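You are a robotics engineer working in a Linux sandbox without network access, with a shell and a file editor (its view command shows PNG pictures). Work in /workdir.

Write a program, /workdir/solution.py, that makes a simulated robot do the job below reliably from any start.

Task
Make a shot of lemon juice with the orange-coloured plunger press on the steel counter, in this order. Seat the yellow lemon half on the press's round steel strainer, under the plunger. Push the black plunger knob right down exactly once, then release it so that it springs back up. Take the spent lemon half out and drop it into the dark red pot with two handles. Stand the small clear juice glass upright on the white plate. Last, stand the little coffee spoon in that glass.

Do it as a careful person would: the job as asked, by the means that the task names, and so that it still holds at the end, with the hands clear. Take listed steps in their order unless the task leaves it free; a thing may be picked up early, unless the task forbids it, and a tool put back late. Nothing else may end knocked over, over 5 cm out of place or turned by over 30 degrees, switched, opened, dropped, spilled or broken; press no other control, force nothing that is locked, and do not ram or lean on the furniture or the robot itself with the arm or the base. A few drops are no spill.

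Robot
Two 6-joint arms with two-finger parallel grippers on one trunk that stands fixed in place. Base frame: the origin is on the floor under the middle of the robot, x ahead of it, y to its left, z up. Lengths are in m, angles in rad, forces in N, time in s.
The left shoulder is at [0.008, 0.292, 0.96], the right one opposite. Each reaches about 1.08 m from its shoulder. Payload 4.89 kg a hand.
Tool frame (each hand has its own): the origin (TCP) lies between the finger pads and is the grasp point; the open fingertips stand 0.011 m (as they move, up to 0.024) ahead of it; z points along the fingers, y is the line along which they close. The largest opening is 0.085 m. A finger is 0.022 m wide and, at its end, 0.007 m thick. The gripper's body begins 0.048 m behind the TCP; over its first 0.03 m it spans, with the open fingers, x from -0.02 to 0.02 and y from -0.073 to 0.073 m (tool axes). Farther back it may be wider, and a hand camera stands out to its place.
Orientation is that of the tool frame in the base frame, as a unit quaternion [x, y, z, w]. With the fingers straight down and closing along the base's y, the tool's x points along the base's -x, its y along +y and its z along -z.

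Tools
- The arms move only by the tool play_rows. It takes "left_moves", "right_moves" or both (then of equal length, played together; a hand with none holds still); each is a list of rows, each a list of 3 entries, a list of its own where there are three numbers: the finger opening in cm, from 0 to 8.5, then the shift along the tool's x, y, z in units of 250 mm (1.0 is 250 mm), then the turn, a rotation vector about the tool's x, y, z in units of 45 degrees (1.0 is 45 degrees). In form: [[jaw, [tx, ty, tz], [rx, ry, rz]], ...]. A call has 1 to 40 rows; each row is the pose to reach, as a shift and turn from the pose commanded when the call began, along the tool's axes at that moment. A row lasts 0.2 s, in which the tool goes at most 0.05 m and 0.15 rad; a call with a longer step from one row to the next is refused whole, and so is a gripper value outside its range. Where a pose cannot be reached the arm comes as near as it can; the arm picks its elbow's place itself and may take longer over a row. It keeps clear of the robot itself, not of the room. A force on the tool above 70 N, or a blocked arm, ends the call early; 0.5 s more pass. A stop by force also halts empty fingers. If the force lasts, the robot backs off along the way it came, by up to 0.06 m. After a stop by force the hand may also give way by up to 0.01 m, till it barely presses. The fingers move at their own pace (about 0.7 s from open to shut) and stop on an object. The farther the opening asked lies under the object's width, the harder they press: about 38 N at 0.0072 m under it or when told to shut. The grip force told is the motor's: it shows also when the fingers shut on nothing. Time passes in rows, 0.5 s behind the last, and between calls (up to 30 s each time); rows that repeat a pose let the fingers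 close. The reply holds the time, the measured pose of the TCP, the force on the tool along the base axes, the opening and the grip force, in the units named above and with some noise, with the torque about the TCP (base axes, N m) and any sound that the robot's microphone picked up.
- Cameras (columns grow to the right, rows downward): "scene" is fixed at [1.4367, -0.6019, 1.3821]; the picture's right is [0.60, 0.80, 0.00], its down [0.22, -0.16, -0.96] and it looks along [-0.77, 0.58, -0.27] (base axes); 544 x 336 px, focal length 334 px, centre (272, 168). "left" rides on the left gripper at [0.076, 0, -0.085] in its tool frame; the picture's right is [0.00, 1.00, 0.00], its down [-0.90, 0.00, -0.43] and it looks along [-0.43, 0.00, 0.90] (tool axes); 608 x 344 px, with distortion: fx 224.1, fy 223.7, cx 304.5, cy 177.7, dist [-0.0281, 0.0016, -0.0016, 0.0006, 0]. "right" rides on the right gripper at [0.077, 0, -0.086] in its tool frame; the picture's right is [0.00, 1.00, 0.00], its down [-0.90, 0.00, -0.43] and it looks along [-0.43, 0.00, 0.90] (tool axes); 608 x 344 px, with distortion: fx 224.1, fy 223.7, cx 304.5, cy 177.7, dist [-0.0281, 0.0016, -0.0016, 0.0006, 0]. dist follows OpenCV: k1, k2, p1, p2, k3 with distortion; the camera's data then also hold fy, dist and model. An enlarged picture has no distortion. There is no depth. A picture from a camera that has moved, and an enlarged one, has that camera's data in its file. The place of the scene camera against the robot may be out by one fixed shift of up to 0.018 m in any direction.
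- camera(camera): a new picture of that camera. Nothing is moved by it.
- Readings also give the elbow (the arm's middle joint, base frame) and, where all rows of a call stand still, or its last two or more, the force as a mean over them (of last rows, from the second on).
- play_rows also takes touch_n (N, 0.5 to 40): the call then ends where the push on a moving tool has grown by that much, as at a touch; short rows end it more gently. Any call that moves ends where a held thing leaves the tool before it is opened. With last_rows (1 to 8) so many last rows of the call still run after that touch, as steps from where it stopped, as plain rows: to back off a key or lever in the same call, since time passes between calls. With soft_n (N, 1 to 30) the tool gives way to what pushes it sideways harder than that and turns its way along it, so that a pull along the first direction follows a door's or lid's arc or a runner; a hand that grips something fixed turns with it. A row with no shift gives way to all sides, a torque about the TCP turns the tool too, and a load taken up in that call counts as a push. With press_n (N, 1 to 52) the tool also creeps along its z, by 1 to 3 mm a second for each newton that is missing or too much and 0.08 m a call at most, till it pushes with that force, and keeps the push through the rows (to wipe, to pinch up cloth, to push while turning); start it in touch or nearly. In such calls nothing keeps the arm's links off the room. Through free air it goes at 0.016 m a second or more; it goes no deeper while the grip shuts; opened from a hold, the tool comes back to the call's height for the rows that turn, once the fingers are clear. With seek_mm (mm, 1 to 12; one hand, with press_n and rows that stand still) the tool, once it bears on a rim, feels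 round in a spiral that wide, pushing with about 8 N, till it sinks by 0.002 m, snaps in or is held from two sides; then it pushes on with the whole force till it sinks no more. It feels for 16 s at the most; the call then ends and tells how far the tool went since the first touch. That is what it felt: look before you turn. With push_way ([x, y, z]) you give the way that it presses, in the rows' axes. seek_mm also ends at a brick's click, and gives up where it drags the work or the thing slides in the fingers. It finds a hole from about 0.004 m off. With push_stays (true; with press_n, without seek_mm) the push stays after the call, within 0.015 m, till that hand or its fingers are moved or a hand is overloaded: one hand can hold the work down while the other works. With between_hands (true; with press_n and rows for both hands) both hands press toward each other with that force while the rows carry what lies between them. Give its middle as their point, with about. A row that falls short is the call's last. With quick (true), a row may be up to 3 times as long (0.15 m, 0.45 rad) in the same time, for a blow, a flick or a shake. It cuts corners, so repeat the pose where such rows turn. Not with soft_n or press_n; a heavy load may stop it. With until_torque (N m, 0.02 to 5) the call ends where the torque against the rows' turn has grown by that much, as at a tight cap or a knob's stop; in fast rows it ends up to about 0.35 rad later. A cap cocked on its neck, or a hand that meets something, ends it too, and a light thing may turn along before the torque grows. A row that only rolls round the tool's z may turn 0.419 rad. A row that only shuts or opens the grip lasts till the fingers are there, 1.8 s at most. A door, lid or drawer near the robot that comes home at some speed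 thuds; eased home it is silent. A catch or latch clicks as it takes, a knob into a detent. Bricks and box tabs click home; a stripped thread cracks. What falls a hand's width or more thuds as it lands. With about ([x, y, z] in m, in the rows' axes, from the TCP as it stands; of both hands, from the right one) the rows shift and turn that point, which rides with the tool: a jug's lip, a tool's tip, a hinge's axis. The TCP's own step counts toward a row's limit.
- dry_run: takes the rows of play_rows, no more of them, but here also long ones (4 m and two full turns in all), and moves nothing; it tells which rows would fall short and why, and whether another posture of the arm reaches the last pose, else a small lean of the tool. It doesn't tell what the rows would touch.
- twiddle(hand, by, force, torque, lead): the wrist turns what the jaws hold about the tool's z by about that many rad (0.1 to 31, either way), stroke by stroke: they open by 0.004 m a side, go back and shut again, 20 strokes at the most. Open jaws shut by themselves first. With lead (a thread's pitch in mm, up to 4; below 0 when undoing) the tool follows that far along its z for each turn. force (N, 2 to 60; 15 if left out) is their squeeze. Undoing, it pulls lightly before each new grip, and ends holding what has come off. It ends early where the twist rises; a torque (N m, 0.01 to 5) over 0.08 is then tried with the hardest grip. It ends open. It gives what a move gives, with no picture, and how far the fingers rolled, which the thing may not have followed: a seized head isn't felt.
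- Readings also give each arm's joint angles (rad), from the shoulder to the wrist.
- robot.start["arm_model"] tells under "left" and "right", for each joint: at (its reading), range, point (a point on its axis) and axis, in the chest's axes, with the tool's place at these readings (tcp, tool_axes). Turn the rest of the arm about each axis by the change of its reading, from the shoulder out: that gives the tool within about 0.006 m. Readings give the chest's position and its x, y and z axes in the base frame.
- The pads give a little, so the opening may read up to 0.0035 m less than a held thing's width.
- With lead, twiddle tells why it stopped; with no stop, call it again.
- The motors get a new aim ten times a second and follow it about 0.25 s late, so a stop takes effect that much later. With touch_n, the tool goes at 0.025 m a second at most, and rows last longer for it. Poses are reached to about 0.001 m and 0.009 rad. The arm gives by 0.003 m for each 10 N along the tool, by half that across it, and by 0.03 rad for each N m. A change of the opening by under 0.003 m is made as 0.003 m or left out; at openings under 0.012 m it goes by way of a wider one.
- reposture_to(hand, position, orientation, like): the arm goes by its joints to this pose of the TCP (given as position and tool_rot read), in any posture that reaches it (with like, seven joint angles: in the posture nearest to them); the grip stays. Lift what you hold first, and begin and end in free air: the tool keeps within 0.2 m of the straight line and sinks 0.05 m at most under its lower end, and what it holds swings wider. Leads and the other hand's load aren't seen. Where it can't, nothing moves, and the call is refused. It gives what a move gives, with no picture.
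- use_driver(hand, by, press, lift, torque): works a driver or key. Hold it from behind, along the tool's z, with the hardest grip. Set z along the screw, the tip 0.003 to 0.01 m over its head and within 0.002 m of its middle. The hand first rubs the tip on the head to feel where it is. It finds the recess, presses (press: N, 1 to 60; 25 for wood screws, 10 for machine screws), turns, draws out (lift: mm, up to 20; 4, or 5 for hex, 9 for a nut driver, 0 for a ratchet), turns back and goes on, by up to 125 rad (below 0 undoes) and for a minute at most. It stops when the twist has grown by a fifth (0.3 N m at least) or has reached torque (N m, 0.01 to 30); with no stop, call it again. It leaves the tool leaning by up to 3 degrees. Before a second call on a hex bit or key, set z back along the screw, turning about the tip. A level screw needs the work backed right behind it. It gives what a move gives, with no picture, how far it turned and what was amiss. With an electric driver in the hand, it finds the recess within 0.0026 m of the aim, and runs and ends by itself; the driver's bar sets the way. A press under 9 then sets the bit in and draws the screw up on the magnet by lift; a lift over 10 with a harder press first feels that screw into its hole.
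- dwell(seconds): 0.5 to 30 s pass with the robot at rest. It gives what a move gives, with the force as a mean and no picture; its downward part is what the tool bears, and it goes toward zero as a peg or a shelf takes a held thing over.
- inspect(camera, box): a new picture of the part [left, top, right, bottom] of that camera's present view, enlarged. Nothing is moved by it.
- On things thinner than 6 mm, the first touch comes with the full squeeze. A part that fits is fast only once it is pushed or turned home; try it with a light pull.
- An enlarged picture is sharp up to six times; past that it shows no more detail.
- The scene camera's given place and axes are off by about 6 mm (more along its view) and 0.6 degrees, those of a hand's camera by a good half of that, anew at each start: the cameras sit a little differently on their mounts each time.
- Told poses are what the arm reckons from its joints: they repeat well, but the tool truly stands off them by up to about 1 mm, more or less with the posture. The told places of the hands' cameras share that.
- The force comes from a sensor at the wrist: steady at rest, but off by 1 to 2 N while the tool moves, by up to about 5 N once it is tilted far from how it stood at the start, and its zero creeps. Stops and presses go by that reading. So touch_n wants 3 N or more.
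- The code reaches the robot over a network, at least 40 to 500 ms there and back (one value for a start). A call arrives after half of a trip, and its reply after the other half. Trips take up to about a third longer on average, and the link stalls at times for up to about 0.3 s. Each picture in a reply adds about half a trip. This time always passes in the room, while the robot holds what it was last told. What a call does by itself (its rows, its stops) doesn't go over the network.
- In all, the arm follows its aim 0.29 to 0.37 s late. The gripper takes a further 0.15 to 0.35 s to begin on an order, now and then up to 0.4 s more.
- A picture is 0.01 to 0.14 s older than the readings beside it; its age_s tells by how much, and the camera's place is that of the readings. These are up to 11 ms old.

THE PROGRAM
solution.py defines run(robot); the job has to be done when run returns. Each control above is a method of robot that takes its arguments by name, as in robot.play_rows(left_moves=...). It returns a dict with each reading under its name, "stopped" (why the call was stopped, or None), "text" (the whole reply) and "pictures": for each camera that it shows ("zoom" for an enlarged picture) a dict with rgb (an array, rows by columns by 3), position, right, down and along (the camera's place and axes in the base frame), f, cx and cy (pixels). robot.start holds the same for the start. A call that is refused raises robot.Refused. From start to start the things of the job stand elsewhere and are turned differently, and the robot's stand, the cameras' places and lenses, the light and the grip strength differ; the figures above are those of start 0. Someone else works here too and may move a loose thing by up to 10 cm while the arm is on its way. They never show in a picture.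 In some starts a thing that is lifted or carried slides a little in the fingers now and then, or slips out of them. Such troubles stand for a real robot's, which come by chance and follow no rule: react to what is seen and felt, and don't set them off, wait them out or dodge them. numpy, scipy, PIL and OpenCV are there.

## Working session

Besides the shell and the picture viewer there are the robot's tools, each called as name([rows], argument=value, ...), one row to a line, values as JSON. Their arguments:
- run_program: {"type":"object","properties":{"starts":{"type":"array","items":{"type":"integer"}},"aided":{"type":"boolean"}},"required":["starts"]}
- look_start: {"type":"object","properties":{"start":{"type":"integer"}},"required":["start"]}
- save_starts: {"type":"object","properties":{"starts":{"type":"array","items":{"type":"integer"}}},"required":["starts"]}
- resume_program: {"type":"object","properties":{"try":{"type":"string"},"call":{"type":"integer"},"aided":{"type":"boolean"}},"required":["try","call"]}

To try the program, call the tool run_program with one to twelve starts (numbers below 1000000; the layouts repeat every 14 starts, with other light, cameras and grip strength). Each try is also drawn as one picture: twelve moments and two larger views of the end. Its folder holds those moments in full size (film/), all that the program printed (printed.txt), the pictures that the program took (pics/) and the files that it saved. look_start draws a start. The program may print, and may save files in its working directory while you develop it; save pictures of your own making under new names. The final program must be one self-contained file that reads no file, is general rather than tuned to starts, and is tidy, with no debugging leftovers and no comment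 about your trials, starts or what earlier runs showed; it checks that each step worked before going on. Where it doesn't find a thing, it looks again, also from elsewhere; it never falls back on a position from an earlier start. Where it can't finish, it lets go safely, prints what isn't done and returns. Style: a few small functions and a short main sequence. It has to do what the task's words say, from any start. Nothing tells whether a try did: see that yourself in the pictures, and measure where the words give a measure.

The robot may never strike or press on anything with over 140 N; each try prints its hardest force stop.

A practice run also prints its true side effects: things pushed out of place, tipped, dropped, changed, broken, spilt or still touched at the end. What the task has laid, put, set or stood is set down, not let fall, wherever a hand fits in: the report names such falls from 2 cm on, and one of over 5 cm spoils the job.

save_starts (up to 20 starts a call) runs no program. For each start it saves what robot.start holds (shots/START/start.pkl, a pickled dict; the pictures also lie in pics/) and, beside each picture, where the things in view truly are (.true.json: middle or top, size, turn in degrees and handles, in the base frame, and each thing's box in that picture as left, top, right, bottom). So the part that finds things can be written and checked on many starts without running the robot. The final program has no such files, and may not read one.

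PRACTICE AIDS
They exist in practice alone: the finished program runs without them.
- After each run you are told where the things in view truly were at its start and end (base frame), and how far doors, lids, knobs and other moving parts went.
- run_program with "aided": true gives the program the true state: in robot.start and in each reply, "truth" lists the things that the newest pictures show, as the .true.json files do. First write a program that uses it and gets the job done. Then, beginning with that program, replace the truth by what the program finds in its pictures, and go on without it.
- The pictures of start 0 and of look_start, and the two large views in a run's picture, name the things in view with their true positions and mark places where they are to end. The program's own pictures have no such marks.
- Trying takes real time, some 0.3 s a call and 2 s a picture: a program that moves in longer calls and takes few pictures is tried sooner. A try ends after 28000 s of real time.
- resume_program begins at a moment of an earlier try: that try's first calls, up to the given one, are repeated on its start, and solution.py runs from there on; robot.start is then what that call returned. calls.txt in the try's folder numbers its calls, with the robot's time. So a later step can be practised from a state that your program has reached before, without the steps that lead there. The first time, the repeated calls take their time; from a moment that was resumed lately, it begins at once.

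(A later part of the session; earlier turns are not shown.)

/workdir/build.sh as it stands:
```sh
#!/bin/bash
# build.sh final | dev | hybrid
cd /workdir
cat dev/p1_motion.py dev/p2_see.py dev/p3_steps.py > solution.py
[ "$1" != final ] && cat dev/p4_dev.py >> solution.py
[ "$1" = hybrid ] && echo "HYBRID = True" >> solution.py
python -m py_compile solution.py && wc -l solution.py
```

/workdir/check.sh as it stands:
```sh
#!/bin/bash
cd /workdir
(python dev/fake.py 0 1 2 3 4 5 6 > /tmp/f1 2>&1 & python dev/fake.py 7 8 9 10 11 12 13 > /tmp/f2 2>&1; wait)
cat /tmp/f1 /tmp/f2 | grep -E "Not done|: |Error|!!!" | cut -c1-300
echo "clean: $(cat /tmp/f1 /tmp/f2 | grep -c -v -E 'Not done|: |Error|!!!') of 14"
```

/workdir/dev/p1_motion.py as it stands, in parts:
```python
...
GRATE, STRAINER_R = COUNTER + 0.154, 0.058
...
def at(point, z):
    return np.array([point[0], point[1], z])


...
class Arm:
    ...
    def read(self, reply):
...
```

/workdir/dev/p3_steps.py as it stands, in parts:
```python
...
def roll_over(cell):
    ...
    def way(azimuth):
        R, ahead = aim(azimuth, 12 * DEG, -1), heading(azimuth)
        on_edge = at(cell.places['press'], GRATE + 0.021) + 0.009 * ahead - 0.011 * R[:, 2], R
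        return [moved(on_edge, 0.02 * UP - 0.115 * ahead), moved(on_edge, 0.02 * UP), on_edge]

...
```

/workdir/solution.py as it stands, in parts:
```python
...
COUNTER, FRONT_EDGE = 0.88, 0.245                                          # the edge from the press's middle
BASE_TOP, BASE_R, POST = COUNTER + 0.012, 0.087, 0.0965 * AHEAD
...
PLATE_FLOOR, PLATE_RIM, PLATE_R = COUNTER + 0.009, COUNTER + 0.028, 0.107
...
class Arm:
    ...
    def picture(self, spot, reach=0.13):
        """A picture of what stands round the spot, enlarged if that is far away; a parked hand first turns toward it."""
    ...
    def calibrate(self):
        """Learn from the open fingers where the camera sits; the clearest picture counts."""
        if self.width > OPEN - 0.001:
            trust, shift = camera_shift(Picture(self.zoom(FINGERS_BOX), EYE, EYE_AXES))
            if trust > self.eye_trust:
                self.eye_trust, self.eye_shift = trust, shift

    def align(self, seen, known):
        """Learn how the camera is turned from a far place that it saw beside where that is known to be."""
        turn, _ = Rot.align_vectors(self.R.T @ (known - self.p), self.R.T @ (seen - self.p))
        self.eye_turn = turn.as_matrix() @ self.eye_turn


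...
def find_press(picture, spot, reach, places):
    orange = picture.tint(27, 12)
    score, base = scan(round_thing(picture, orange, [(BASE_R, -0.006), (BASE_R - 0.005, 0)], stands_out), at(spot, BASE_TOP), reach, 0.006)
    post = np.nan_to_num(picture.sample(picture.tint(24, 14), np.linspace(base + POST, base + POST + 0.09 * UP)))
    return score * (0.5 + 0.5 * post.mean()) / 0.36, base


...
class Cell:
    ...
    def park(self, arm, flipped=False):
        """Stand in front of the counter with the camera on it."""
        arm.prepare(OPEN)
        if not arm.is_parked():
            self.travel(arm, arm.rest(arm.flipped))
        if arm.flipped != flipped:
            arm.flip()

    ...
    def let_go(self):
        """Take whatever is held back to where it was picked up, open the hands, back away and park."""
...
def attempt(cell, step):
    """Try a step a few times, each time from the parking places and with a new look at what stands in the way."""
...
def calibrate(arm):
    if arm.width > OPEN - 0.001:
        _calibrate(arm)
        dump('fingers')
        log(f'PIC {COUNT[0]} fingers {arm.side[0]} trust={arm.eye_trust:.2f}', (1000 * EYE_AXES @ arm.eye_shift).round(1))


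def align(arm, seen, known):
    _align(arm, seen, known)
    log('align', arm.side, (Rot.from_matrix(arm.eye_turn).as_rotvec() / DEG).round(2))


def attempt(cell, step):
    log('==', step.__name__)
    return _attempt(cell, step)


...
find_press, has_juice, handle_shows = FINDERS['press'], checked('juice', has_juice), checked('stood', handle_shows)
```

```bash
cd /workdir; cat runs/044_start139/printed.txt; awk '/== seat_the_lemon/,/== push/' runs/044_start139/log.txt | cut -c1-170
```

```text
== seat_the_lemon
PIC 23 plate r rng=0.73 score=2.00 at=[ 0.841 -0.112  0.88 ] err=[-3.1 -3.3  0. ]  
  t=293.8 l p=[0.4702 0.3997 1.3001] err=[ 0.2 -0.3  0.1] F=[-0.7 -2.9  0.9] w=0.0851 g=0.1   
PIC 24 pot l rng=0.75 score=2.50 at=[0.958 0.395 0.88 ] err=[ 1.7 -0.7  0. ]  
  t=297.3 r p=[ 0.4699 -0.3998  1.3002] err=[-0.1  0.2  0.2] F=[-2.  -2.   1.4] w=0.0851 g=0.0   
PIC 25 lemon r rng=0.67 score=0.04 at=[ 0.808 -0.587  0.88 ] err= tilt 180 
  t=300.6 r p=[ 0.4704 -0.3999  1.3   ] err=[0.4 0.1 0. ] F=[-1.6 -2.6  0.1] w=0.0851 g=0.0   
PIC 26 lemon r rng=0.79 score=1.89 at=[0.806 0.046 0.894] err=[ 2.5 -0.4 13.5] tilt 180 
  t=303.9 l p=[0.4701 0.4002 1.2999] err=[ 0.1  0.2 -0.1] F=[-0.3 -2.9  0.6] w=0.0851 g=0.1   
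PIC 27 lemon l rng=0.75 score=2.28 at=[0.808 0.039 0.894] err=[ 4.8 -6.9 13.5] tilt 180 
  t=307.4 l p=[0.4698 0.3999 1.3008] err=[-0.2 -0.1  0.8] F=[-0.8 -3.4  0.2] w=0.0851 g=0.0   
PIC 28 lemon l rng=0.66 score=0.00 at=[0.839 0.452 0.88 ] err= tilt 180 
plan left False [-30 -30] gaps 0.011 0.073
  t=314.8 l p=[0.7387 0.2295 1.146 ] err=[-0.1 -0.5 -0.5] F=[-0.4 -4.3  1.3] w=0.0851 g=0.0   
  t=318.3 l p=[0.7661 0.0631 0.995 ] err=[-0.4  0.2 -0.6] F=[-0.6 -4.8  0.8] w=0.0851 g=0.0   
  t=319.7 l p=[0.7665 0.0626 0.996 ] err=[ 0.  -0.3  0.4] F=[-0.7 -5.   0.9] w=0.0851 g=0.1   
PIC 29 fingers l trust=0.63 [ 3.4 -2.8 -2.6]
PIC 30 lemon l rng=0.23 score=2.54 at=[0.802 0.044 0.894] err=[-1.3 -1.6 13.5] tilt 180 WRONG
  t=323.1 l p=[0.7811 0.0568 0.9684] err=[-0.   0.5 -0.2] F=[-0.7 -5.1  1.5] w=0.0744 g=0.1   
  t=325.2 l p=[0.7949 0.0482 0.9508] err=[-0.1 -0.1  0.2] F=[-0.6 -4.7  1.2] w=0.0744 g=0.0 {'touch_n': 6}  
  t=328.7 l p=[0.7953 0.0486 0.9158] err=[0.3 0.3 0.2] F=[-1.2 -5.   1.3] w=0.0744 g=0.1 {'touch_n': 3}  
  t=331.9 l p=[0.7955 0.048  0.9163] err=[ 0.2 -0.6  0.5] F=[-1.5 -4.9  2.3] w=0.0514 g=18.5   
  t=334.3 l p=[0.7951 0.0485 0.9498] err=[ 0.1  0.2 -0.8] F=[-0.4 -5.2  0. ] w=0.0514 g=18.5   
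  t=337.1 l p=[0.7606 0.0684 1.0725] err=[0.2 0.1 0.5] F=[-1.3 -5.2  0.2] w=0.0514 g=18.2   
plan left False [-10] gaps 0.008 0.051
  t=342.8 l p=[0.8134 0.098  1.0761] err=[-0.3 -0.6 -0.2] F=[-1.  -6.1  0.5] w=0.0514 g=18.8   
  t=345.1 l p=[0.8183 0.1093 1.077 ] err=[ 0.1  0.3 -0.3] F=[-1.7 -6.7  0.1] w=0.0514 g=18.5   
  t=346.4 l p=[0.8185 0.109  1.0773] err=[0.3 0.  0. ] F=[-1.7 -6.8  1.1] w=0.0514 g=18.5   
  t=348.3 l p=[0.8855 0.0965 1.0774] err=[-0.6 -0.5  0.1] F=[-2.1 -6.6  0.4] w=0.0514 g=19.0   
  t=351.5 l p=[0.9318 0.0895 1.0776] err=[0.4 0.5 0.3] F=[-2.  -7.1  1.7] w=0.0514 g=18.4 {'touch_n': 6}  
  t=355.4 l p=[0.9314 0.089  1.0575] err=[-0.   0.   0.2] F=[-2.3 -6.6  1.7] w=0.0514 g=17.9 {'touch_n': 3}  
  t=357.9 l p=[0.9314 0.089  1.0574] err=[ 0.   0.  -0.1] F=[-2.  -6.5  1.9] w=0.074 g=0.0   
  t=360.8 l p=[0.8188 0.1092 1.0775] err=[0.6 0.2 0.2] F=[-1.5 -6.7  0.8] w=0.074 g=0.0   
plan left False [ 0 57] gaps 0.094 0.161
  t=366.6 l p=[0.7919 0.0922 1.0746] err=[-0.6 -0.2 -0.5] F=[-1.6 -6.2  0.8] w=0.0851 g=0.0   
  t=368.9 l p=[0.7834 0.0887 1.0757] err=[-0.   0.   0.3] F=[-1.2 -6.   1.6] w=0.0851 g=0.1   
  t=370.2 l p=[0.7837 0.0888 1.0753] err=[ 0.3  0.1 -0.1] F=[-1.4 -6.2  1.3] w=0.0851 g=0.0   
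PIC 31 fingers l trust=0.63 [ 3.4 -2.8 -2.6]
PIC 32 lemon l rng=0.26 score=1.71 at=[0.939 0.086 1.034] err=[ 1.3 -1.7  0. ]  
  t=377.6 l p=[0.6772 0.3735 1.2429] err=[-0.5 -1.   1.1] F=[-0.2 -4.5  1.4] w=0.0851 g=0.2   
  t=381.8 l p=[0.4706 0.3994 1.3002] err=[ 0.6 -0.6  0.2] F=[ 0.5 -3.3  0.4] w=0.0851 g=0.0   
  t=383.1 l p=[0.4702 0.4004 1.3001] err=[0.2 0.4 0.1] F=[ 0.  -3.5  1.2] w=0.0851 g=0.1   
== push_the_plunger_once
```

View /workdir/runs/044_start139/film.png

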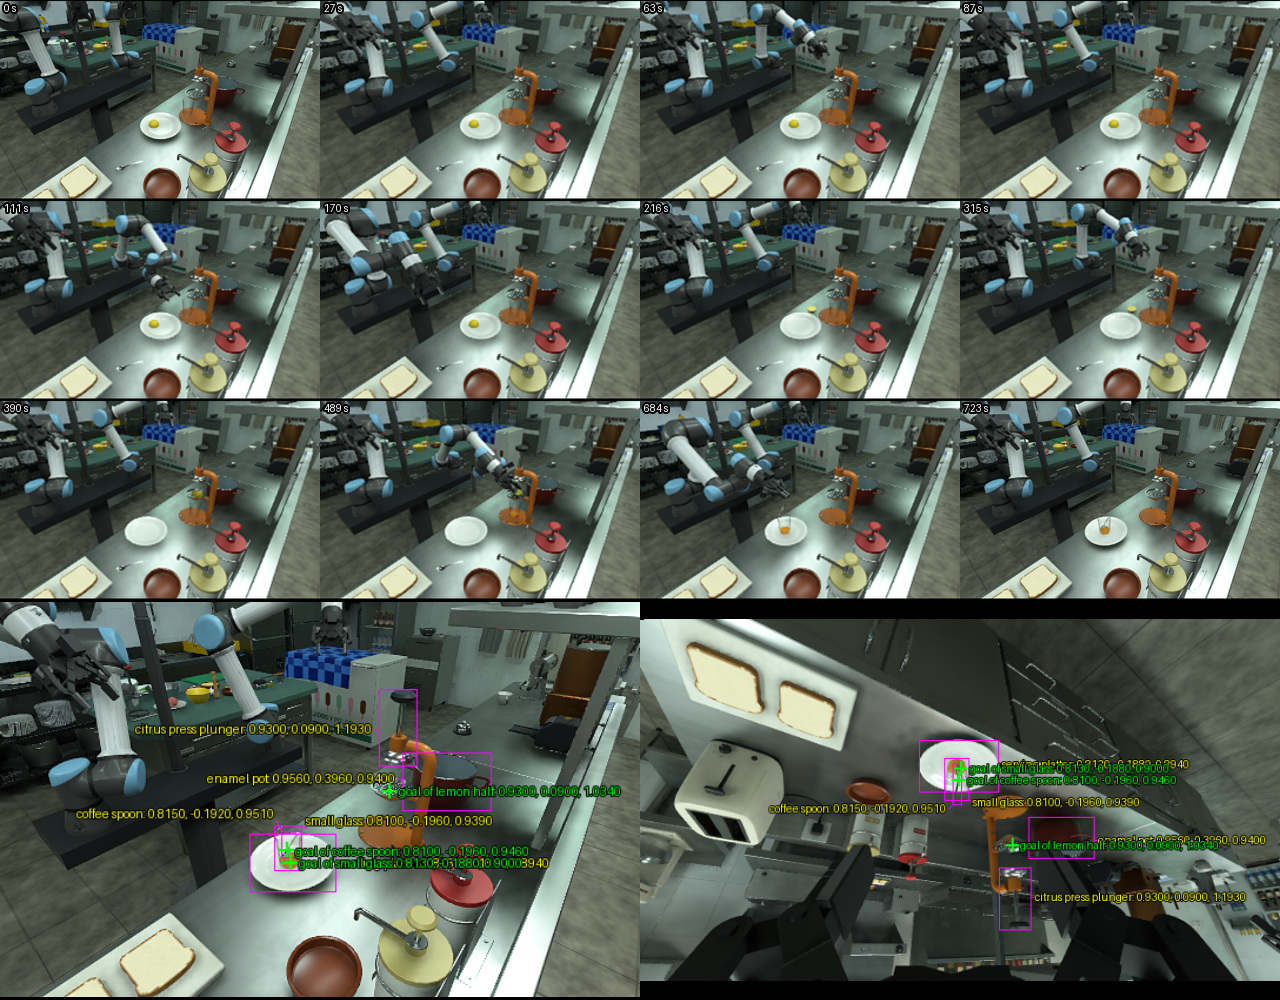

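```bash
cd /workdir; python - <<'EOF'
def sub(path, old, new):
    s=open(path).read(); assert s.count(old)==1,(path,old,s.count(old)); open(path,'w').write(s.replace(old,new))
sub('dev/p3_steps.py',"at(cell.places['press'], GRATE + 0.021) + 0.009 * ahead - 0.011 * R[:, 2], R","at(cell.places['press'], GRATE + 0.021) - 0.011 * R[:, 2], R")
EOF
./build.sh dev; grep -n -A8 DROPPED runs/043_start135/log.txt | tail -12 | cut -c1-170; awk '$2>840 && $2<905' runs/043_start135/calls.txt | cut -c1-60 | tr '\n' ';'
```

```text
1219 solution.py
384-PIC 107 plate r rng=0.75 score=2.00 at=[ 0.896 -0.158  0.88 ] err=[-11.4  -9.7   0. ]  
385-  t=658.3 l p=[0.4703 0.3999 1.2995] err=[ 0.3 -0.1 -0.5] F=[ 2.3 -2.8 -0.2] w=0.0853 g=0.1   
--
444:DROPPED at [0.689 0.036 1.025]
445-  t=778.2 r p=[0.6889 0.0361 1.0248] err=[ 0.   0.  -0.3] F=[-0.5  0.5  0. ] w=0.0853 g=0.0   
446-  t=783.2 r p=[ 0.6078 -0.0227  1.0351] err=[-0.1 -0.1  0.3] F=[-0.5  0.7  0.1] w=0.0853 g=0.1 {'touch_n': 10}  
447-  t=788.5 r p=[ 0.5462 -0.3411  1.2566] err=[0.7 0.9 0.5] F=[-0.8 -0.9 -0.8] w=0.0853 g=0.1   
448-  t=790.8 r p=[ 0.4699 -0.3998  1.2995] err=[-0.1  0.2 -0.5] F=[-0.5 -1.2 -1.4] w=0.0853 g=0.0   
449-  t=791.7 r p=[ 0.4697 -0.3998  1.3008] err=[-0.3  0.2  0.8] F=[-0.6 -1.  -1.1] w=0.0853 g=0.1   
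450-  t=792.8 r p=[ 0.4696 -0.4     1.2996] err=[-0.4  0.  -0.4] F=[-0.4 -0.4 -0.7] w=0.0853 g=0.0   
451-PIC 124 plate r rng=0.75 score=2.00 at=[ 0.896 -0.155  0.88 ] err=[-10.9  -7.5   0. ]  
452-  t=794.5 l p=[0.4701 0.3999 1.3003] err=[ 0.1 -0.1  0.3] F=[ 1.5 -2.9 -1.2] w=0.0853 g=0.1   
452 840.2 s play_rows;453 842.4 s play_rows;454 847.5 s play_rows;455 849.6 s play_rows;456 851.5 s play_rows;457 853.5 s play_rows;458 855.3 s play_rows;459 857.0 s play_rows;460 858.8 s play_rows;461 859.7 s play_rows;462 861.8 s play_rows;463 861.9 s inspect;464 862.9 s play_rows;465 868.0 s play_rows;466 869.3 s play_rows;467 871.4 s play_rows;468 873.3 s play_rows;469 873.4 s inspect;470 879.5 s play_rows;471 881.8 s play_rows;472 882.7 s play_rows;473 883.7 s play_rows;474 887.3 s reposture_to;475 892.5 s play_rows;476 896.3 s play_rows;477 897.3 s play_rows;478 897.4 s inspect;479 897.8 s inspect;480 899.7 s inspect;481 903.9 s play_rows;
```

```bash
cd /workdir; sed -n 440,506p runs/043_start135/log.txt | cut -c1-150; cat dev/exp_spoon5.py; awk '$2>785 && $2<797' runs/043_start135/calls.txt | cut -c1-60 | tr '\n' ';'
```

```text
  t=772.9 r p=[ 0.8567 -0.1793  1.0574] err=[-0.4  1.1  0.1] F=[-0.7 -0.5 -0.9] w=0.0088 g=42.3   
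plan right False [-57  10   7] gaps 0.037 0.102
  t=774.6 r p=[ 0.7698 -0.0476  1.0336] err=[ 0.7 -0.  -0.7] F=[-0.2 -0.2 -0.1] w=0.0088 g=42.3   
  t=775.9 r p=[0.6889 0.0361 1.0251] err=[ 0.  -0.2  1.2] F=[-0.5  0.7  0.2] w=0.0225 g=0.0   
DROPPED at [0.689 0.036 1.025]
  t=778.2 r p=[0.6889 0.0361 1.0248] err=[ 0.   0.  -0.3] F=[-0.5  0.5  0. ] w=0.0853 g=0.0   
  t=783.2 r p=[ 0.6078 -0.0227  1.0351] err=[-0.1 -0.1  0.3] F=[-0.5  0.7  0.1] w=0.0853 g=0.1 {'touch_n': 10}  
  t=788.5 r p=[ 0.5462 -0.3411  1.2566] err=[0.7 0.9 0.5] F=[-0.8 -0.9 -0.8] w=0.0853 g=0.1   
  t=790.8 r p=[ 0.4699 -0.3998  1.2995] err=[-0.1  0.2 -0.5] F=[-0.5 -1.2 -1.4] w=0.0853 g=0.0   
  t=791.7 r p=[ 0.4697 -0.3998  1.3008] err=[-0.3  0.2  0.8] F=[-0.6 -1.  -1.1] w=0.0853 g=0.1   
  t=792.8 r p=[ 0.4696 -0.4     1.2996] err=[-0.4  0.  -0.4] F=[-0.4 -0.4 -0.7] w=0.0853 g=0.0   
PIC 124 plate r rng=0.75 score=2.00 at=[ 0.896 -0.155  0.88 ] err=[-10.9  -7.5   0. ]  
  t=794.5 l p=[0.4701 0.3999 1.3003] err=[ 0.1 -0.1  0.3] F=[ 1.5 -2.9 -1.2] w=0.0853 g=0.1   
PIC 125 pot l rng=0.60 score=2.50 at=[0.736 0.288 0.88 ] err=[-2.2 -1.7  0. ]  
  t=796.0 r p=[ 0.4711 -0.4004  1.3   ] err=[ 1.1 -0.4  0. ] F=[-1.  -0.1 -0.2] w=0.0853 g=0.0   
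PIC 126 glass r rng=0.81 score=2.02 at=[0.829 0.034 0.892] err=[ 0.3 -4.9  0. ]  
  t=798.2 r p=[ 0.4695 -0.3998  1.3006] err=[-0.5  0.2  0.6] F=[-0.9 -1.3 -1.3] w=0.0853 g=0.0   
PIC 127 spoon r rng=0.86 score=0.72 at=[ 1.044 -0.167  0.88  -1.396] err= tilt 179 
  t=802.2 r p=[ 0.4702 -0.4002  1.2994] err=[ 0.2 -0.2 -0.6] F=[-0.5 -1.9 -1.1] w=0.0853 g=0.2   
PIC 128 spoon r rng=0.58 score=0.91 at=[ 0.619 -0.631  0.88  -1.588] err= tilt 179 
  t=806.4 r p=[ 0.4703 -0.3997  1.3005] err=[0.3 0.3 0.5] F=[-0.6 -0.5 -1.4] w=0.0853 g=0.1   
PIC 129 spoon r rng=0.71 score=1.01 at=[ 0.723 -0.032  0.88   1.664] err=[ -8.7 -10.5   1. ] tilt 179 WRONG
  t=809.9 l p=[0.4693 0.3996 1.2997] err=[-0.7 -0.4 -0.3] F=[ 1.3 -2.9 -0.3] w=0.0853 g=0.1   
PIC 130 spoon l rng=0.75 score=1.32 at=[ 0.727 -0.022  0.88  -1.542] err=[-4.5 -0.9  1. ] tilt 179 
  t=814.0 l p=[0.47   0.4006 1.2996] err=[ 0.   0.6 -0.4] F=[ 2.1 -3.3 -1.6] w=0.0853 g=0.1   
PIC 131 spoon l rng=0.60 score=0.50 at=[0.751 0.324 0.88  1.35 ] err= tilt 179 
  t=817.5 r p=[ 0.4701 -0.4003  1.2999] err=[ 0.1 -0.3 -0.1] F=[-0.8  0.  -0.2] w=0.0853 g=0.0   
PIC 132 glass r rng=0.81 score=2.06 at=[0.831 0.037 0.892] err=[ 1.8 -1.9  0. ]  
plan right True [20 15  0] gaps 0.016 0.083
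  t=821.4 r p=[ 0.4702 -0.4002  1.2997] err=[ 0.2 -0.2 -0.3] F=[-0.9 -1.1 -1. ] w=0.0853 g=0.0   
  t=830.2 r p=[ 0.7162 -0.2018  1.11  ] err=[-0.5 -0.3 -1.4] F=[-1.5 -1.8 -2. ] w=0.0853 g=0.1   
  t=833.5 r p=[0.7257 0.0015 0.9586] err=[-0.4  0.1  0.6] F=[-1.4 -1.9 -2. ] w=0.0853 g=0.0   
  t=834.5 r p=[7.265e-01 6.000e-04 9.572e-01] err=[ 0.4 -0.8 -0.8] F=[-1.5 -1.8 -1.8] w=0.0853 g=0.1   
PIC 133 fingers r trust=0.55 [ 0.5 -3.  -3.4]
PIC 134 glass r rng=0.24 score=2.00 at=[0.829 0.038 0.892] err=[ 0.3 -0.9  0. ]  
  t=836.7 r p=[0.77   0.0166 0.9585] err=[-0.1  0.   0.5] F=[-1.  -1.4 -2.1] w=0.0853 g=0.1   
PIC 135 glass r rng=0.21 score=2.32 at=[0.836 0.042 0.892] err=[7.2 2.8 0. ]  
  t=840.2 r p=[0.8286 0.0397 0.9579] err=[-0.1  0.7 -0.1] F=[-1.5 -1.4 -2. ] w=0.0853 g=0.1 {'touch_n': 6}  
  t=842.4 r p=[0.8286 0.0396 0.958 ] err=[ 0.  -0.1  0.1] F=[-1.8 -1.8 -1.7] w=0.058 g=41.7   
  t=847.5 r p=[0.736  0.035  0.9803] err=[ 0.4 -0.4 -0.5] F=[-1.4 -1.3 -3.3] w=0.058 g=41.9 {'touch_n': 6}  
  t=849.6 r p=[0.7071 0.0358 0.9991] err=[-0.5  0.4  0.1] F=[-1.2 -1.7 -4.1] w=0.058 g=41.8 {'touch_n': 6}  
  t=851.5 r p=[ 0.7257 -0.0228  0.9985] err=[-0.1 -0.3 -0.5] F=[-1.5 -1.  -3.5] w=0.058 g=41.8   
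  t=853.5 r p=[ 0.7446 -0.0799  0.9991] err=[0.6 0.6 0.1] F=[-1.4 -1.3 -3.8] w=0.058 g=42.1   
  t=855.3 r p=[ 0.7948 -0.1047  0.9985] err=[-0.4 -0.2 -0.5] F=[-1.2 -1.9 -3.4] w=0.058 g=42.2   
  t=857.0 r p=[ 0.8466 -0.129   0.9991] err=[ 0.3 -0.5  0.1] F=[-1.4 -1.4 -3.5] w=0.058 g=41.4   
  t=858.8 r p=[ 0.8973 -0.1525  0.9992] err=[-0.2 -0.1  0.2] F=[-1.4 -1.4 -4.2] w=0.058 g=41.9   
  t=859.7 r p=[ 0.8973 -0.1525  0.9989] err=[-0.2 -0.1 -0.1] F=[-1.7 -1.2 -4.3] w=0.058 g=42.0   
  t=861.8 l p=[0.47   0.3997 1.3002] err=[ 0.  -0.3  0.2] F=[ 0.8 -3.3 -0.7] w=0.0853 g=0.0   
PIC 136 plate l rng=0.93 score=1.23 at=[ 0.902 -0.15   0.88 ] err=[-4.6 -1.6  0. ]  
  t=862.9 r p=[ 0.8975 -0.1526  0.9989] err=[-0.  -0.2 -0.1] F=[-1.6 -1.8 -4. ] w=0.058 g=41.6   
  t=868.0 r p=[ 0.8981 -0.1525  0.9553] err=[ 0.6 -0.   0.3] F=[-1.5 -1.4 -3.6] w=0.058 g=41.3 {'touch_n': 4}  
  t=869.3 r p=[ 0.8975 -0.1518  0.9553] err=[-0.   0.6  8.3] F=[-1.4 -1.2 -1.6] w=0.058 g=41.9 {'touch_n': 4} stopped in row 3 (right hand): the force
  t=871.4 r p=[ 0.8975 -0.1518  0.9553] err=[0. 0. 0.] F=[-1.8 -1.8 -1.8] w=0.0853 g=0.0   
  t=873.3 r p=[ 0.8222 -0.1804  0.9597] err=[-0.1 -0.6 -0.3] F=[-1.1 -1.7 -2.5] w=0.0853 g=0.0   
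PIC 137 glass r rng=0.23 score=2.50 at=[ 0.899 -0.15   0.889] err=[0.4 0.9 0. ]  
plan right False [ 57 -15   0] gaps 0.014 0.066
  t=879.5 r p=[ 0.6069 -0.3584  1.2394] err=[-0.9  1.4  0.2] F=[-1.6 -1.8 -2. ] w=0.0853 g=0.0   
  t=881.8 r p=[ 0.5    -0.3504  1.3006] err=[ 0.  -0.4  0.6] F=[-1.  -1.5 -2.1] w=0.0853 g=0.0   
  t=882.7 r p=[ 0.5003 -0.35    1.2997] err=[ 0.3  0.  -0.3] F=[-1.1 -1.5 -2. ] w=0.0853 g=0.0   
  t=883.7 r p=[ 0.5003 -0.3502  1.2996] err=[ 0.3 -0.2 -0.4] F=[-1.6 -1.9 -2.1] w=0.0853 g=0.0   
  t=892.5 r p=[ 0.6676 -0.2519  1.1596] err=[0.6 0.1 1. ] F=[-0.5  0.1  0.1] w=0.0853 g=0.0   
  t=896.3 r p=[ 0.7057 -0.0414  0.9649] err=[ 0.2 -0.6 -1. ] F=[-0.1  0.9  1. ] w=0.0853 g=0.1   
  t=897.3 r p=[ 0.7054 -0.04    0.9661] err=[-0.1  0.8  0.2] F=[-0.7  0.5  0.1] w=0.0853 g=0.1   
PIC 138 fingers r trust=0.55 [ 0.5 -3.  -3.4]
PIC 139 spoon r rng=0.19 score=0.90 at=[ 0.731 -0.029  0.88  -1.501] err=[-0.4 -7.6  1. ] tilt 179 MISSED
PIC 140 spoon l rng=0.75 score=1.51 at=[ 0.726 -0.019  0.88  -1.565] err=[-5.1  1.6  1. ] tilt 179 
  t=903.9 r p=[ 0.7053 -0.04    0.9661] err=[-0.1  0.   0. ] F=[-0.1  0.6  0.1] w=0.054 g=0.0   


def run(robot):
    cell = Cell(robot); cell.pushed = True
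    cell.places.update(press=np.array([0.93, -0.11, BASE_TOP]), pot=np.array([0.894, 0.209, COUNTER]), plate=np.array([0.844, -0.388, COUNTER]),
                       glass=np.array([0.826, -0.393, PLATE_FLOOR]))
    for arm in cell.arms:
        cell.park(arm); arm.calibrate()
        score, seen = find_press(arm.picture(cell.places['press']), cell.places['press'], 0.04, cell.places)
        arm.align(seen, cell.places['press'])
    cell.places['spoon'] = np.array([0.862, -0.503, COUNTER, 3.1])
    print(attempt(cell, stand_the_spoon_in_the_glass))
    print(''.join(l[:130] + '\n' for l in open('log.txt') if l.startswith(('plan', 'view')) or 'spoon' in l).replace('\n\n', '\n'))
422 788.5 s play_rows;423 790.8 s play_rows;424 791.7 s play_rows;425 792.8 s play_rows;426 792.9 s inspect;427 794.5 s play_rows;428 794.6 s inspect;429 796.0 s play_rows;430 796.1 s inspect;
```

```bash
cd /workdir; grep -E "PIC (1[0-9]|[0-9]) press" runs/043_start135/log.txt | cut -c1-120; cat > dev/exp_spoon6.py <<'EOF'


def run(robot):
    cell = Cell(robot); cell.pushed = True
    cell.places.update(press=np.array([0.828, 0.037, BASE_TOP]), pot=np.array([0.736, 0.288, COUNTER]), plate=np.array([0.902, -0.15, COUNTER]),
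                       glass=np.array([0.899, -0.15, PLATE_FLOOR]))
    cell.let_go()
    for arm in cell.arms:
        cell.park(arm); arm.calibrate()
        score, seen = find_press(arm.picture(cell.places['press']), cell.places['press'], 0.04, cell.places)
        arm.align(seen, cell.places['press'])
    cell.places['spoon'] = np.array([0.727, -0.022, COUNTER, -1.542])
    print(attempt(cell, stand_the_spoon_in_the_glass))
EOF
./build.sh dev && cat dev/exp_spoon6.py >> solution.py
```

```text
PIC 3 press r rng=0.66 score=0.29 at=[ 0.761 -0.637  0.892] err=  
PIC 4 press r rng=0.77 score=0.23 at=[ 0.995 -0.413  0.892] err=  
PIC 5 press r rng=0.82 score=1.57 at=[0.835 0.046 0.892] err=[5.5 5.6 0. ]  
PIC 6 press l rng=0.71 score=0.05 at=[0.851 0.153 0.892] err=[ 20.8 113.    0. ]  
PIC 16 press l rng=0.30 score=2.27 at=[0.83  0.038 0.892] err=[ 0.1 -1.9  0. ]  
PIC 18 press r rng=0.82 score=1.38 at=[0.836 0.046 0.892] err=[5.5 5.6 0. ]  
PIC 19 press l rng=0.76 score=1.09 at=[0.828 0.042 0.892] err=[-2.1  2.2  0. ]  
1219 solution.py
```

resume_program(try="043_start135", call=474, aided=true)

```text
start 135: the program ran to its end; ended at 1389 s after 263 calls; force stops 0; side effects: teaspoon is still touched; picture: runs/045_start135/film.png
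truly, at the start (base frame, m): lemon half middle [0.896, -0.185, 0.902], turned -102.0 degrees; citrus press strainer top [0.83, 0.04, 1.034], turned 90.0 degrees; citrus press plunger middle [0.83, 0.04, 1.193], slid to -0.0 (shut 0.0, open 0.086); enamel pot middle [0.738, 0.29, 0.94], turned 166.0 degrees; small glass middle [0.83, 0.04, 0.942], turned -90.0 degrees; serving platter middle [0.904, -0.146, 0.894], turned -102.0 degrees; coffee spoon middle [0.793, -0.361, 0.885], turned -58.0 degrees
truly, at the end (base frame, m): lemon half middle [0.703, 0.258, 0.897], turned -145.0 degrees; citrus press strainer top [0.83, 0.04, 1.034], turned 90.0 degrees; citrus press plunger middle [0.83, 0.04, 1.193], slid to -0.0 (shut 0.0, open 0.086); enamel pot middle [0.738, 0.29, 0.94], turned 166.0 degrees; small glass middle [0.899, -0.151, 0.939], turned -93.0 degrees; serving platter middle [0.907, -0.148, 0.894], turned -103.0 degrees; coffee spoon middle [0.735, 0.031, 0.885], turned -100.0 degrees; napkin drawer middle [0.756, 0.109, 0.695], slid to 0.0 (shut 0.0, open 0.4); heat lamp switch middle [0.819, 0.35, 1.432], turned to -30.0 degrees (shut -30.0, open 30.0)
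truly, parts that move: citrus press plunger slides from 0 (shut) to 86 (open) mm: -0 at the start, -0 to 75.2 on the way, -0 at the end; heat lamp switch turns from -30 (shut) to 30 (open) degrees: -30 at the start, -30 to -30 on the way, -30 at the end; napkin drawer slides from 0 (shut) to 400 (open) mm: 0 at the start, 0 to 0 on the way, 0 at the end; alioli pump head slides from 0 (shut) to 30 (open) mm: -0 at the start, -0 to -0 on the way, -0 at the end; brava sauce pump head slides from 0 (shut) to 30 (open) mm: -0 at the start, -0 to -0 on the way, -0 at the end; roll drawer slides from 0 (shut) to 400 (open) mm: 0 at the start, 0 to 0 on the way, 0 at the end; dish cupboard left door turns from 0 (shut) to 105 (open) degrees: 0 at the start, 0 to 0 on the way, 0 at the end; toaster browning dial turns from 0 (shut) to 250 (open) degrees: 100 at the start, 100 to 100 on the way, 100 at the end
stand the spoon in the glass: the spoon is not in the fingers
stand the spoon in the glass: the spoon is not in the fingers
stand the spoon in the glass: the spoon is not in the fingers
stand the spoon in the glass: the spoon is not in the fingers
stand the spoon in the glass: the spoon is not in the fingers
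stand the spoon in the glass: the spoon is not in the fingers
stand the spoon in the glass: the spoon is not in the fingers
False
```

```bash
cd /workdir; grep -E "^plan|spoon|w=0.0[0-5]" runs/045_start135/log.txt | cut -c1-150 | head -90; ls runs/045_start135/*spoon.pkl
```

```text
== stand_the_spoon_in_the_glass
PIC 10 spoon r rng=0.72 score=0.87 at=[ 0.724 -0.029  0.88  -1.786] err=[-7. -8.  1.] tilt 179 MISSED
PIC 11 spoon r rng=0.59 score=0.91 at=[ 0.617 -0.631  0.88  -1.577] err= tilt 179 
PIC 12 spoon r rng=0.72 score=0.96 at=[ 0.722 -0.029  0.88   1.635] err=[-9.3 -7.7  1. ] tilt 179 MISSED
PIC 13 spoon l rng=0.75 score=1.37 at=[ 0.724 -0.022  0.88  -1.553] err=[-7.7 -1.   1. ] tilt 179 
PIC 14 spoon l rng=0.78 score=0.49 at=[0.985 0.318 0.88  2.025] err= tilt 179 
plan right False [ 57 -15   0] gaps 0.012 0.064
PIC 17 spoon r rng=0.19 score=0.81 at=[ 0.731 -0.024  0.88  -1.733] err=[-0.3 -3.5  1. ] tilt 179 MISSED
PIC 18 spoon l rng=0.75 score=1.50 at=[ 0.724 -0.022  0.88  -1.571] err=[-7.1 -1.5  1. ] tilt 179 
  t=935.0 r p=[ 0.7056 -0.0407  0.9659] err=[-0.5  0.6  0. ] F=[-0.2  0.6  0.4] w=0.054 g=0.0   
  t=936.4 r p=[ 0.7275 -0.0276  0.9458] err=[ 0.3  0.5 -0.1] F=[-0.7  0.   0.5] w=0.054 g=0.1   
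  t=938.5 r p=[ 0.7272 -0.0288  0.9124] err=[ 0.  -0.7  0.5] F=[-0.5  0.6  0.5] w=0.054 g=0.1 {'touch_n': 6}  
  t=941.4 r p=[ 0.727  -0.0282  0.902 ] err=[-0.2 -0.1  0.1] F=[-0.4  0.9  0.8] w=0.054 g=0.0 {'touch_n': 3}  
  t=942.4 r p=[ 0.7269 -0.0282  0.903 ] err=[-0.1  0.   0. ] F=[-0.5  0.9  0.6] w=0.054 g=0.0   
  t=944.3 r p=[ 0.7268 -0.0282  0.904 ] err=[-0.1  0.   1. ] F=[-1.6  0.5  2.9] w=0.0319 g=0.1   
  t=945.5 r p=[ 0.7271 -0.0281  0.9041] err=[-0.1  0.   2.2] F=[-0.8  0.4  1. ] w=0.0319 g=0.0 {'touch_n': 3} stopped in row 3 (right hand): the force
PIC 24 spoon r rng=0.72 score=0.91 at=[ 0.724 -0.029  0.88  -1.518] err=[ -9.1 -11.4   1. ] tilt 179 MISSED
PIC 25 spoon r rng=0.59 score=0.86 at=[ 0.617 -0.631  0.88  -1.582] err= tilt 179 
PIC 26 spoon r rng=0.72 score=0.87 at=[ 0.722 -0.025  0.88   1.612] err=[-11.1  -7.3   1. ] tilt 179 MISSED
PIC 27 spoon l rng=0.75 score=1.30 at=[ 0.725 -0.018  0.88  -1.559] err=[-8.2  0.4  1. ] tilt 179 
PIC 28 spoon l rng=0.78 score=0.54 at=[0.99  0.309 0.88  1.978] err= tilt 179 
plan right False [ 57 -15   0] gaps 0.012 0.064
PIC 31 spoon r rng=0.19 score=0.91 at=[ 0.732 -0.023  0.88  -1.698] err=[-1.3 -4.8  1. ] tilt 179 MISSED
PIC 32 spoon l rng=0.75 score=1.46 at=[ 0.725 -0.018  0.88  -1.548] err=[-7.9 -0.1  1. ] tilt 179 
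  t=1008.7 r p=[ 0.7054 -0.0403  0.9657] err=[0.5 0.5 0.1] F=[-0.5  0.7  1.1] w=0.0544 g=0.1   
  t=1010.0 r p=[ 0.7271 -0.0284  0.9457] err=[-0.1 -0.3 -0.2] F=[-0.1  0.7  0.6] w=0.0544 g=0.0   
  t=1012.2 r p=[ 0.7271 -0.0285  0.9126] err=[-0.1 -0.4  0.7] F=[-0.4  0.2  0.8] w=0.0544 g=0.0 {'touch_n': 6}  
  t=1015.1 r p=[ 0.728  -0.0277  0.9022] err=[0.8 0.4 0.3] F=[-0.6  0.7  1. ] w=0.0544 g=0.0 {'touch_n': 3}  
  t=1016.0 r p=[ 0.728  -0.0277  0.9022] err=[ 0.  0. -1.] F=[-0.1  0.5  0.9] w=0.0544 g=0.0   
  t=1018.2 r p=[ 0.7277 -0.0281  0.9042] err=[-0.3 -0.4  2. ] F=[-0.5  0.3  3.1] w=0.0323 g=0.3   
  t=1019.4 r p=[ 0.7277 -0.0281  0.9042] err=[0.5 0.  2.3] F=[-0.6  0.2  1.3] w=0.0323 g=0.4 {'touch_n': 3} stopped in row 3 (right hand): the force o
PIC 38 spoon r rng=0.72 score=0.75 at=[ 0.724 -0.031  0.88  -1.682] err=[-10.6 -17.2   1. ] tilt 179 MISSED
PIC 39 spoon r rng=0.58 score=0.93 at=[ 0.617 -0.626  0.88  -1.583] err= tilt 179 
PIC 40 spoon r rng=0.72 score=0.96 at=[ 0.722 -0.023  0.88   1.6  ] err=[-12.  -9.   1.] tilt 179 MISSED
PIC 41 spoon l rng=0.75 score=1.08 at=[ 0.727 -0.013  0.88  -1.652] err=[-7.4  0.5  1. ] tilt 179 
PIC 42 spoon l rng=0.77 score=0.52 at=[0.98  0.324 0.88  2.053] err= tilt 179 
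plan right False [ 57 -15   0] gaps 0.012 0.064
PIC 45 spoon r rng=0.20 score=0.74 at=[ 0.734 -0.02   0.88  -1.705] err=[-0.2 -6.1  1. ] tilt 179 MISSED
PIC 46 spoon l rng=0.75 score=1.29 at=[ 0.727 -0.014  0.88  -1.705] err=[-6.9  0.   1. ] tilt 179 
  t=1082.6 r p=[ 0.706  -0.0407  0.9659] err=[0. 0. 0.] F=[0.  0.1 0.7] w=0.0544 g=0.1   
  t=1084.0 r p=[ 0.7268 -0.028   0.946 ] err=[-0.4  0.1  0.1] F=[0.  1.  0.6] w=0.0544 g=0.1   
  t=1086.1 r p=[ 0.7272 -0.0278  0.9118] err=[ 0.   0.3 -0.1] F=[-0.5  0.9  0.9] w=0.0544 g=0.1 {'touch_n': 6}  
  t=1088.8 r p=[ 0.7274 -0.0281  0.9026] err=[0.2 0.  0.7] F=[-0.3  0.   0.8] w=0.0544 g=0.1 {'touch_n': 3}  
  t=1089.8 r p=[ 0.7272 -0.0281  0.9035] err=[-0.2  0.  -0.1] F=[-0.8  0.   0.9] w=0.0544 g=0.0   
  t=1091.7 r p=[ 0.7273 -0.028   0.9041] err=[0.1 0.1 0.6] F=[-0.7  1.   2.3] w=0.0323 g=0.4   
  t=1093.0 r p=[ 0.7276 -0.0283  0.9041] err=[ 0.4 -0.2  2.2] F=[-0.8  0.8  1.5] w=0.0323 g=0.2 {'touch_n': 3} stopped in row 3 (right hand): the forc
PIC 52 spoon r rng=0.72 score=0.75 at=[ 0.718 -0.029  0.88  -1.74 ] err=[-11.5 -17.5   1. ] tilt 179 MISSED
PIC 53 spoon r rng=0.59 score=0.85 at=[ 0.617 -0.641  0.88  -1.583] err= tilt 179 
PIC 54 spoon r rng=0.72 score=0.95 at=[ 0.72  -0.019  0.88   1.618] err=[-9.  -7.1  1. ] tilt 179 
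PIC 55 spoon l rng=0.75 score=1.12 at=[ 0.722 -0.012  0.88  -1.699] err=[-7.3 -0.2  1. ] tilt 179 
PIC 56 spoon l rng=0.78 score=0.53 at=[0.985 0.319 0.88  2.018] err= tilt 179 
plan right False [ 57 -30  -3] gaps -0.001 0.071
PIC 59 spoon r rng=0.16 score=0.76 at=[ 0.73  -0.015  0.88   1.326] err=[ 1.2 -3.9  1. ] tilt 179 MISSED
PIC 60 spoon l rng=0.75 score=1.32 at=[ 0.723 -0.011  0.88  -1.734] err=[-5.9 -0.1  1. ] tilt 179 
  t=1157.0 r p=[0.7049 0.007  0.9664] err=[ 0.  -0.1  0. ] F=[-0.6  1.3  1. ] w=0.0367 g=0.0   
  t=1158.3 r p=[0.7257 0.0215 0.9472] err=[-0.1  0.3  0.7] F=[-0.6  1.2  1.4] w=0.0367 g=0.2   
  t=1160.7 r p=[0.7263 0.0215 0.916 ] err=[0.5 0.3 3.5] F=[-0.9  0.5  1.9] w=0.0367 g=0.1 {'touch_n': 6} stopped in row 7 (right hand): the force on t
  t=1161.6 r p=[0.726  0.0216 0.9201] err=[-0.3  0.1  0.1] F=[-0.7  0.7  1. ] w=0.0367 g=0.0   
  t=1163.7 r p=[0.726  0.0216 0.9202] err=[0.  0.  0.1] F=[-0.8  1.3  1. ] w=0.0147 g=0.0   
  t=1166.9 r p=[0.7256 0.0211 0.9101] err=[-0.2 -0.1  7.6] F=[-0.7  0.9  1.1] w=0.0147 g=0.1 {'touch_n': 3} stopped in row 13 (right hand): the force 
PIC 66 spoon r rng=0.72 score=0.85 at=[ 0.718 -0.03   0.88  -1.751] err=[-11.9 -18.3   1. ] tilt 179 MISSED
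PIC 67 spoon r rng=0.58 score=0.88 at=[ 0.618 -0.627  0.88  -1.577] err= tilt 179 
PIC 68 spoon r rng=0.72 score=0.94 at=[ 0.72  -0.018  0.88   1.647] err=[-9.6 -6.8  1. ] tilt 179 
PIC 69 spoon l rng=0.75 score=1.14 at=[ 0.723 -0.011  0.88  -1.699] err=[-7.3 -0.   1. ] tilt 179 
PIC 70 spoon l rng=0.78 score=0.47 at=[0.986 0.316 0.88  1.995] err= tilt 179 
plan right False [ 57 -15   0] gaps 0.012 0.064
PIC 73 spoon r rng=0.20 score=0.75 at=[ 0.728 -0.015  0.88  -1.786] err=[-1.8 -3.5  1. ] tilt 179 MISSED
PIC 74 spoon l rng=0.75 score=1.35 at=[ 0.723 -0.011  0.88  -1.763] err=[-7.1  0.6  1. ] tilt 179 
  t=1230.3 r p=[ 0.7063 -0.0411  0.9659] err=[ 0.1 -0.1  0.1] F=[-0.2  0.8  0.9] w=0.0544 g=0.0   
  t=1231.6 r p=[ 0.7273 -0.0272  0.9458] err=[ 0.1  0.9 -0.1] F=[-0.6  0.1  1.5] w=0.0544 g=0.1   
  t=1233.8 r p=[ 0.7272 -0.0289  0.9121] err=[ 0.  -0.8  0.2] F=[-0.2  0.5  1. ] w=0.0544 g=0.1 {'touch_n': 6}  
  t=1236.7 r p=[ 0.7265 -0.028   0.9023] err=[-0.7  0.1  0.4] F=[-0.4  0.   0.9] w=0.0544 g=0.0 {'touch_n': 3}  
  t=1237.6 r p=[ 0.7265 -0.0279  0.9034] err=[0.  0.1 0.1] F=[-0.1  0.5  0.9] w=0.0544 g=0.0   
  t=1239.6 r p=[ 0.7272 -0.0272  0.9041] err=[0.7 0.7 0.7] F=[-0.2  0.6  3.3] w=0.0323 g=0.6   
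  t=1240.7 r p=[ 0.727  -0.0279  0.9041] err=[-0.2  0.2  2.2] F=[0.  0.4 1.9] w=0.0323 g=0.4 {'touch_n': 3} stopped in row 3 (right hand): the force o
PIC 80 spoon r rng=0.72 score=0.83 at=[ 0.717 -0.028  0.88  -1.739] err=[-12.3 -18.4   1. ] tilt 179 MISSED
PIC 81 spoon r rng=0.59 score=0.88 at=[ 0.618 -0.631  0.88  -1.571] err= tilt 179 
PIC 82 spoon r rng=0.72 score=0.83 at=[ 0.72  -0.017  0.88   1.653] err=[-9.1 -7.5  1. ] tilt 179 
PIC 83 spoon l rng=0.74 score=1.11 at=[ 0.722 -0.009  0.88  -1.716] err=[-7.7  0.3  1. ] tilt 179 
PIC 84 spoon l rng=0.78 score=0.61 at=[0.986 0.315 0.88  2.042] err= tilt 179 
plan right False [ 57 -30  -3] gaps -0.001 0.071
PIC 87 spoon r rng=0.16 score=0.82 at=[ 0.73  -0.013  0.88   1.35 ] err=[ 0.6 -4.   1. ] tilt 179 MISSED
PIC 88 spoon l rng=0.75 score=1.32 at=[ 0.722 -0.01   0.88  -1.775] err=[-7.3 -1.   1. ] tilt 179 
  t=1304.2 r p=[0.7054 0.0071 0.9665] err=[ 0.1 -0.1 -0.3] F=[-0.1  0.4  0.4] w=0.0363 g=0.1   
  t=1305.5 r p=[0.7256 0.0206 0.9461] err=[-0.2 -0.6 -0.4] F=[-0.9  0.7  1.2] w=0.0363 g=0.0   
  t=1308.0 r p=[0.7257 0.0209 0.9158] err=[-0.1 -0.3  3.3] F=[-0.6  0.7  2.3] w=0.0363 g=0.1 {'touch_n': 6} stopped in row 7 (right hand): the force o
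  t=1308.9 r p=[0.7257 0.0209 0.9201] err=[0.  0.  0.3] F=[-0.5  0.8  0.7] w=0.0363 g=0.1   
  t=1311.0 r p=[0.7257 0.0209 0.9202] err=[0.  0.  0.1] F=[-0.3  0.3  0.7] w=0.0145 g=0.0   
  t=1314.2 r p=[0.7254 0.0209 0.9101] err=[-0.4 -0.3  7.6] F=[-0.4  0.7  1.9] w=0.0145 g=0.0 {'touch_n': 3} stopped in row 13 (right hand): the force 
PIC 94 spoon r rng=0.73 score=0.87 at=[ 0.722 -0.017  0.88   1.6  ] err=[-6.3 -7.5  1. ] tilt 179 MISSED
runs/045_start135/010_spoon.pkl
runs/045_start135/011_spoon.pkl
runs/045_start135/012_spoon.pkl
runs/045_start135/013_spoon.pkl
runs/045_start135/014_spoon.pkl
runs/045_start135/017_spoon.pkl
runs/045_start135/018_spoon.pkl
runs/045_start135/024_spoon.pkl
runs/045_start135/025_spoon.pkl
runs/045_start135/026_spoon.pkl
runs/045_start135/027_spoon.pkl
runs/045_start135/028_spoon.pkl
runs/045_start135/031_spoon.pkl
runs/045_start135/032_spoon.pkl
runs/045_start135/038_spoon.pkl
runs/045_start135/039_spoon.pkl
runs/045_start135/040_spoon.pkl
runs/045_start135/041_spoon.pkl
runs/045_start135/042_spoon.pkl
runs/045_start135/045_spoon.pkl
runs/045_start135/046_spoon.pkl
runs/045_start135/052_spoon.pkl
runs/045_start135/053_spoon.pkl
runs/045_start135/054_spoon.pkl
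runs/045_start135/055_spoon.pkl
runs/045_start135/056_spoon.pkl
runs/045_start135/059_spoon.pkl
runs/045_start135/060_spoon.pkl
runs/045_start135/066_spoon.pkl
runs/045_start135/067_spoon.pkl
runs/045_start135/068_spoon.pkl
runs/045_start135/069_spoon.pkl
runs/045_start135/070_spoon.pkl
runs/045_start135/073_spoon.pkl
runs/045_start135/074_spoon.pkl
runs/045_start135/080_spoon.pkl
runs/045_start135/081_spoon.pkl
runs/045_start135/082_spoon.pkl
runs/045_start135/083_spoon.pkl
runs/045_start135/084_spoon.pkl
runs/045_start135/087_spoon.pkl
runs/045_start135/088_spoon.pkl
runs/045_start135/094_spoon.pkl
runs/045_start135/095_spoon.pkl
runs/045_start135/096_spoon.pkl
runs/045_start135/097_spoon.pkl
runs/045_start135/098_spoon.pkl
runs/045_start135/101_spoon.pkl
runs/045_start135/102_spoon.pkl
```

```bash
cd /workdir; ./build.sh dev; time ./check.sh; ./build.sh final; python -m pyflakes solution.py 2>/dev/null; grep -n "truth\|open(" solution.py; cp solution.py dev/old/final_046.py
```

```text
1219 solution.py
clean: 14 of 14
1113 solution.py
real	0m38.535s
user	1m13.796s
sys	0m0.331s
```

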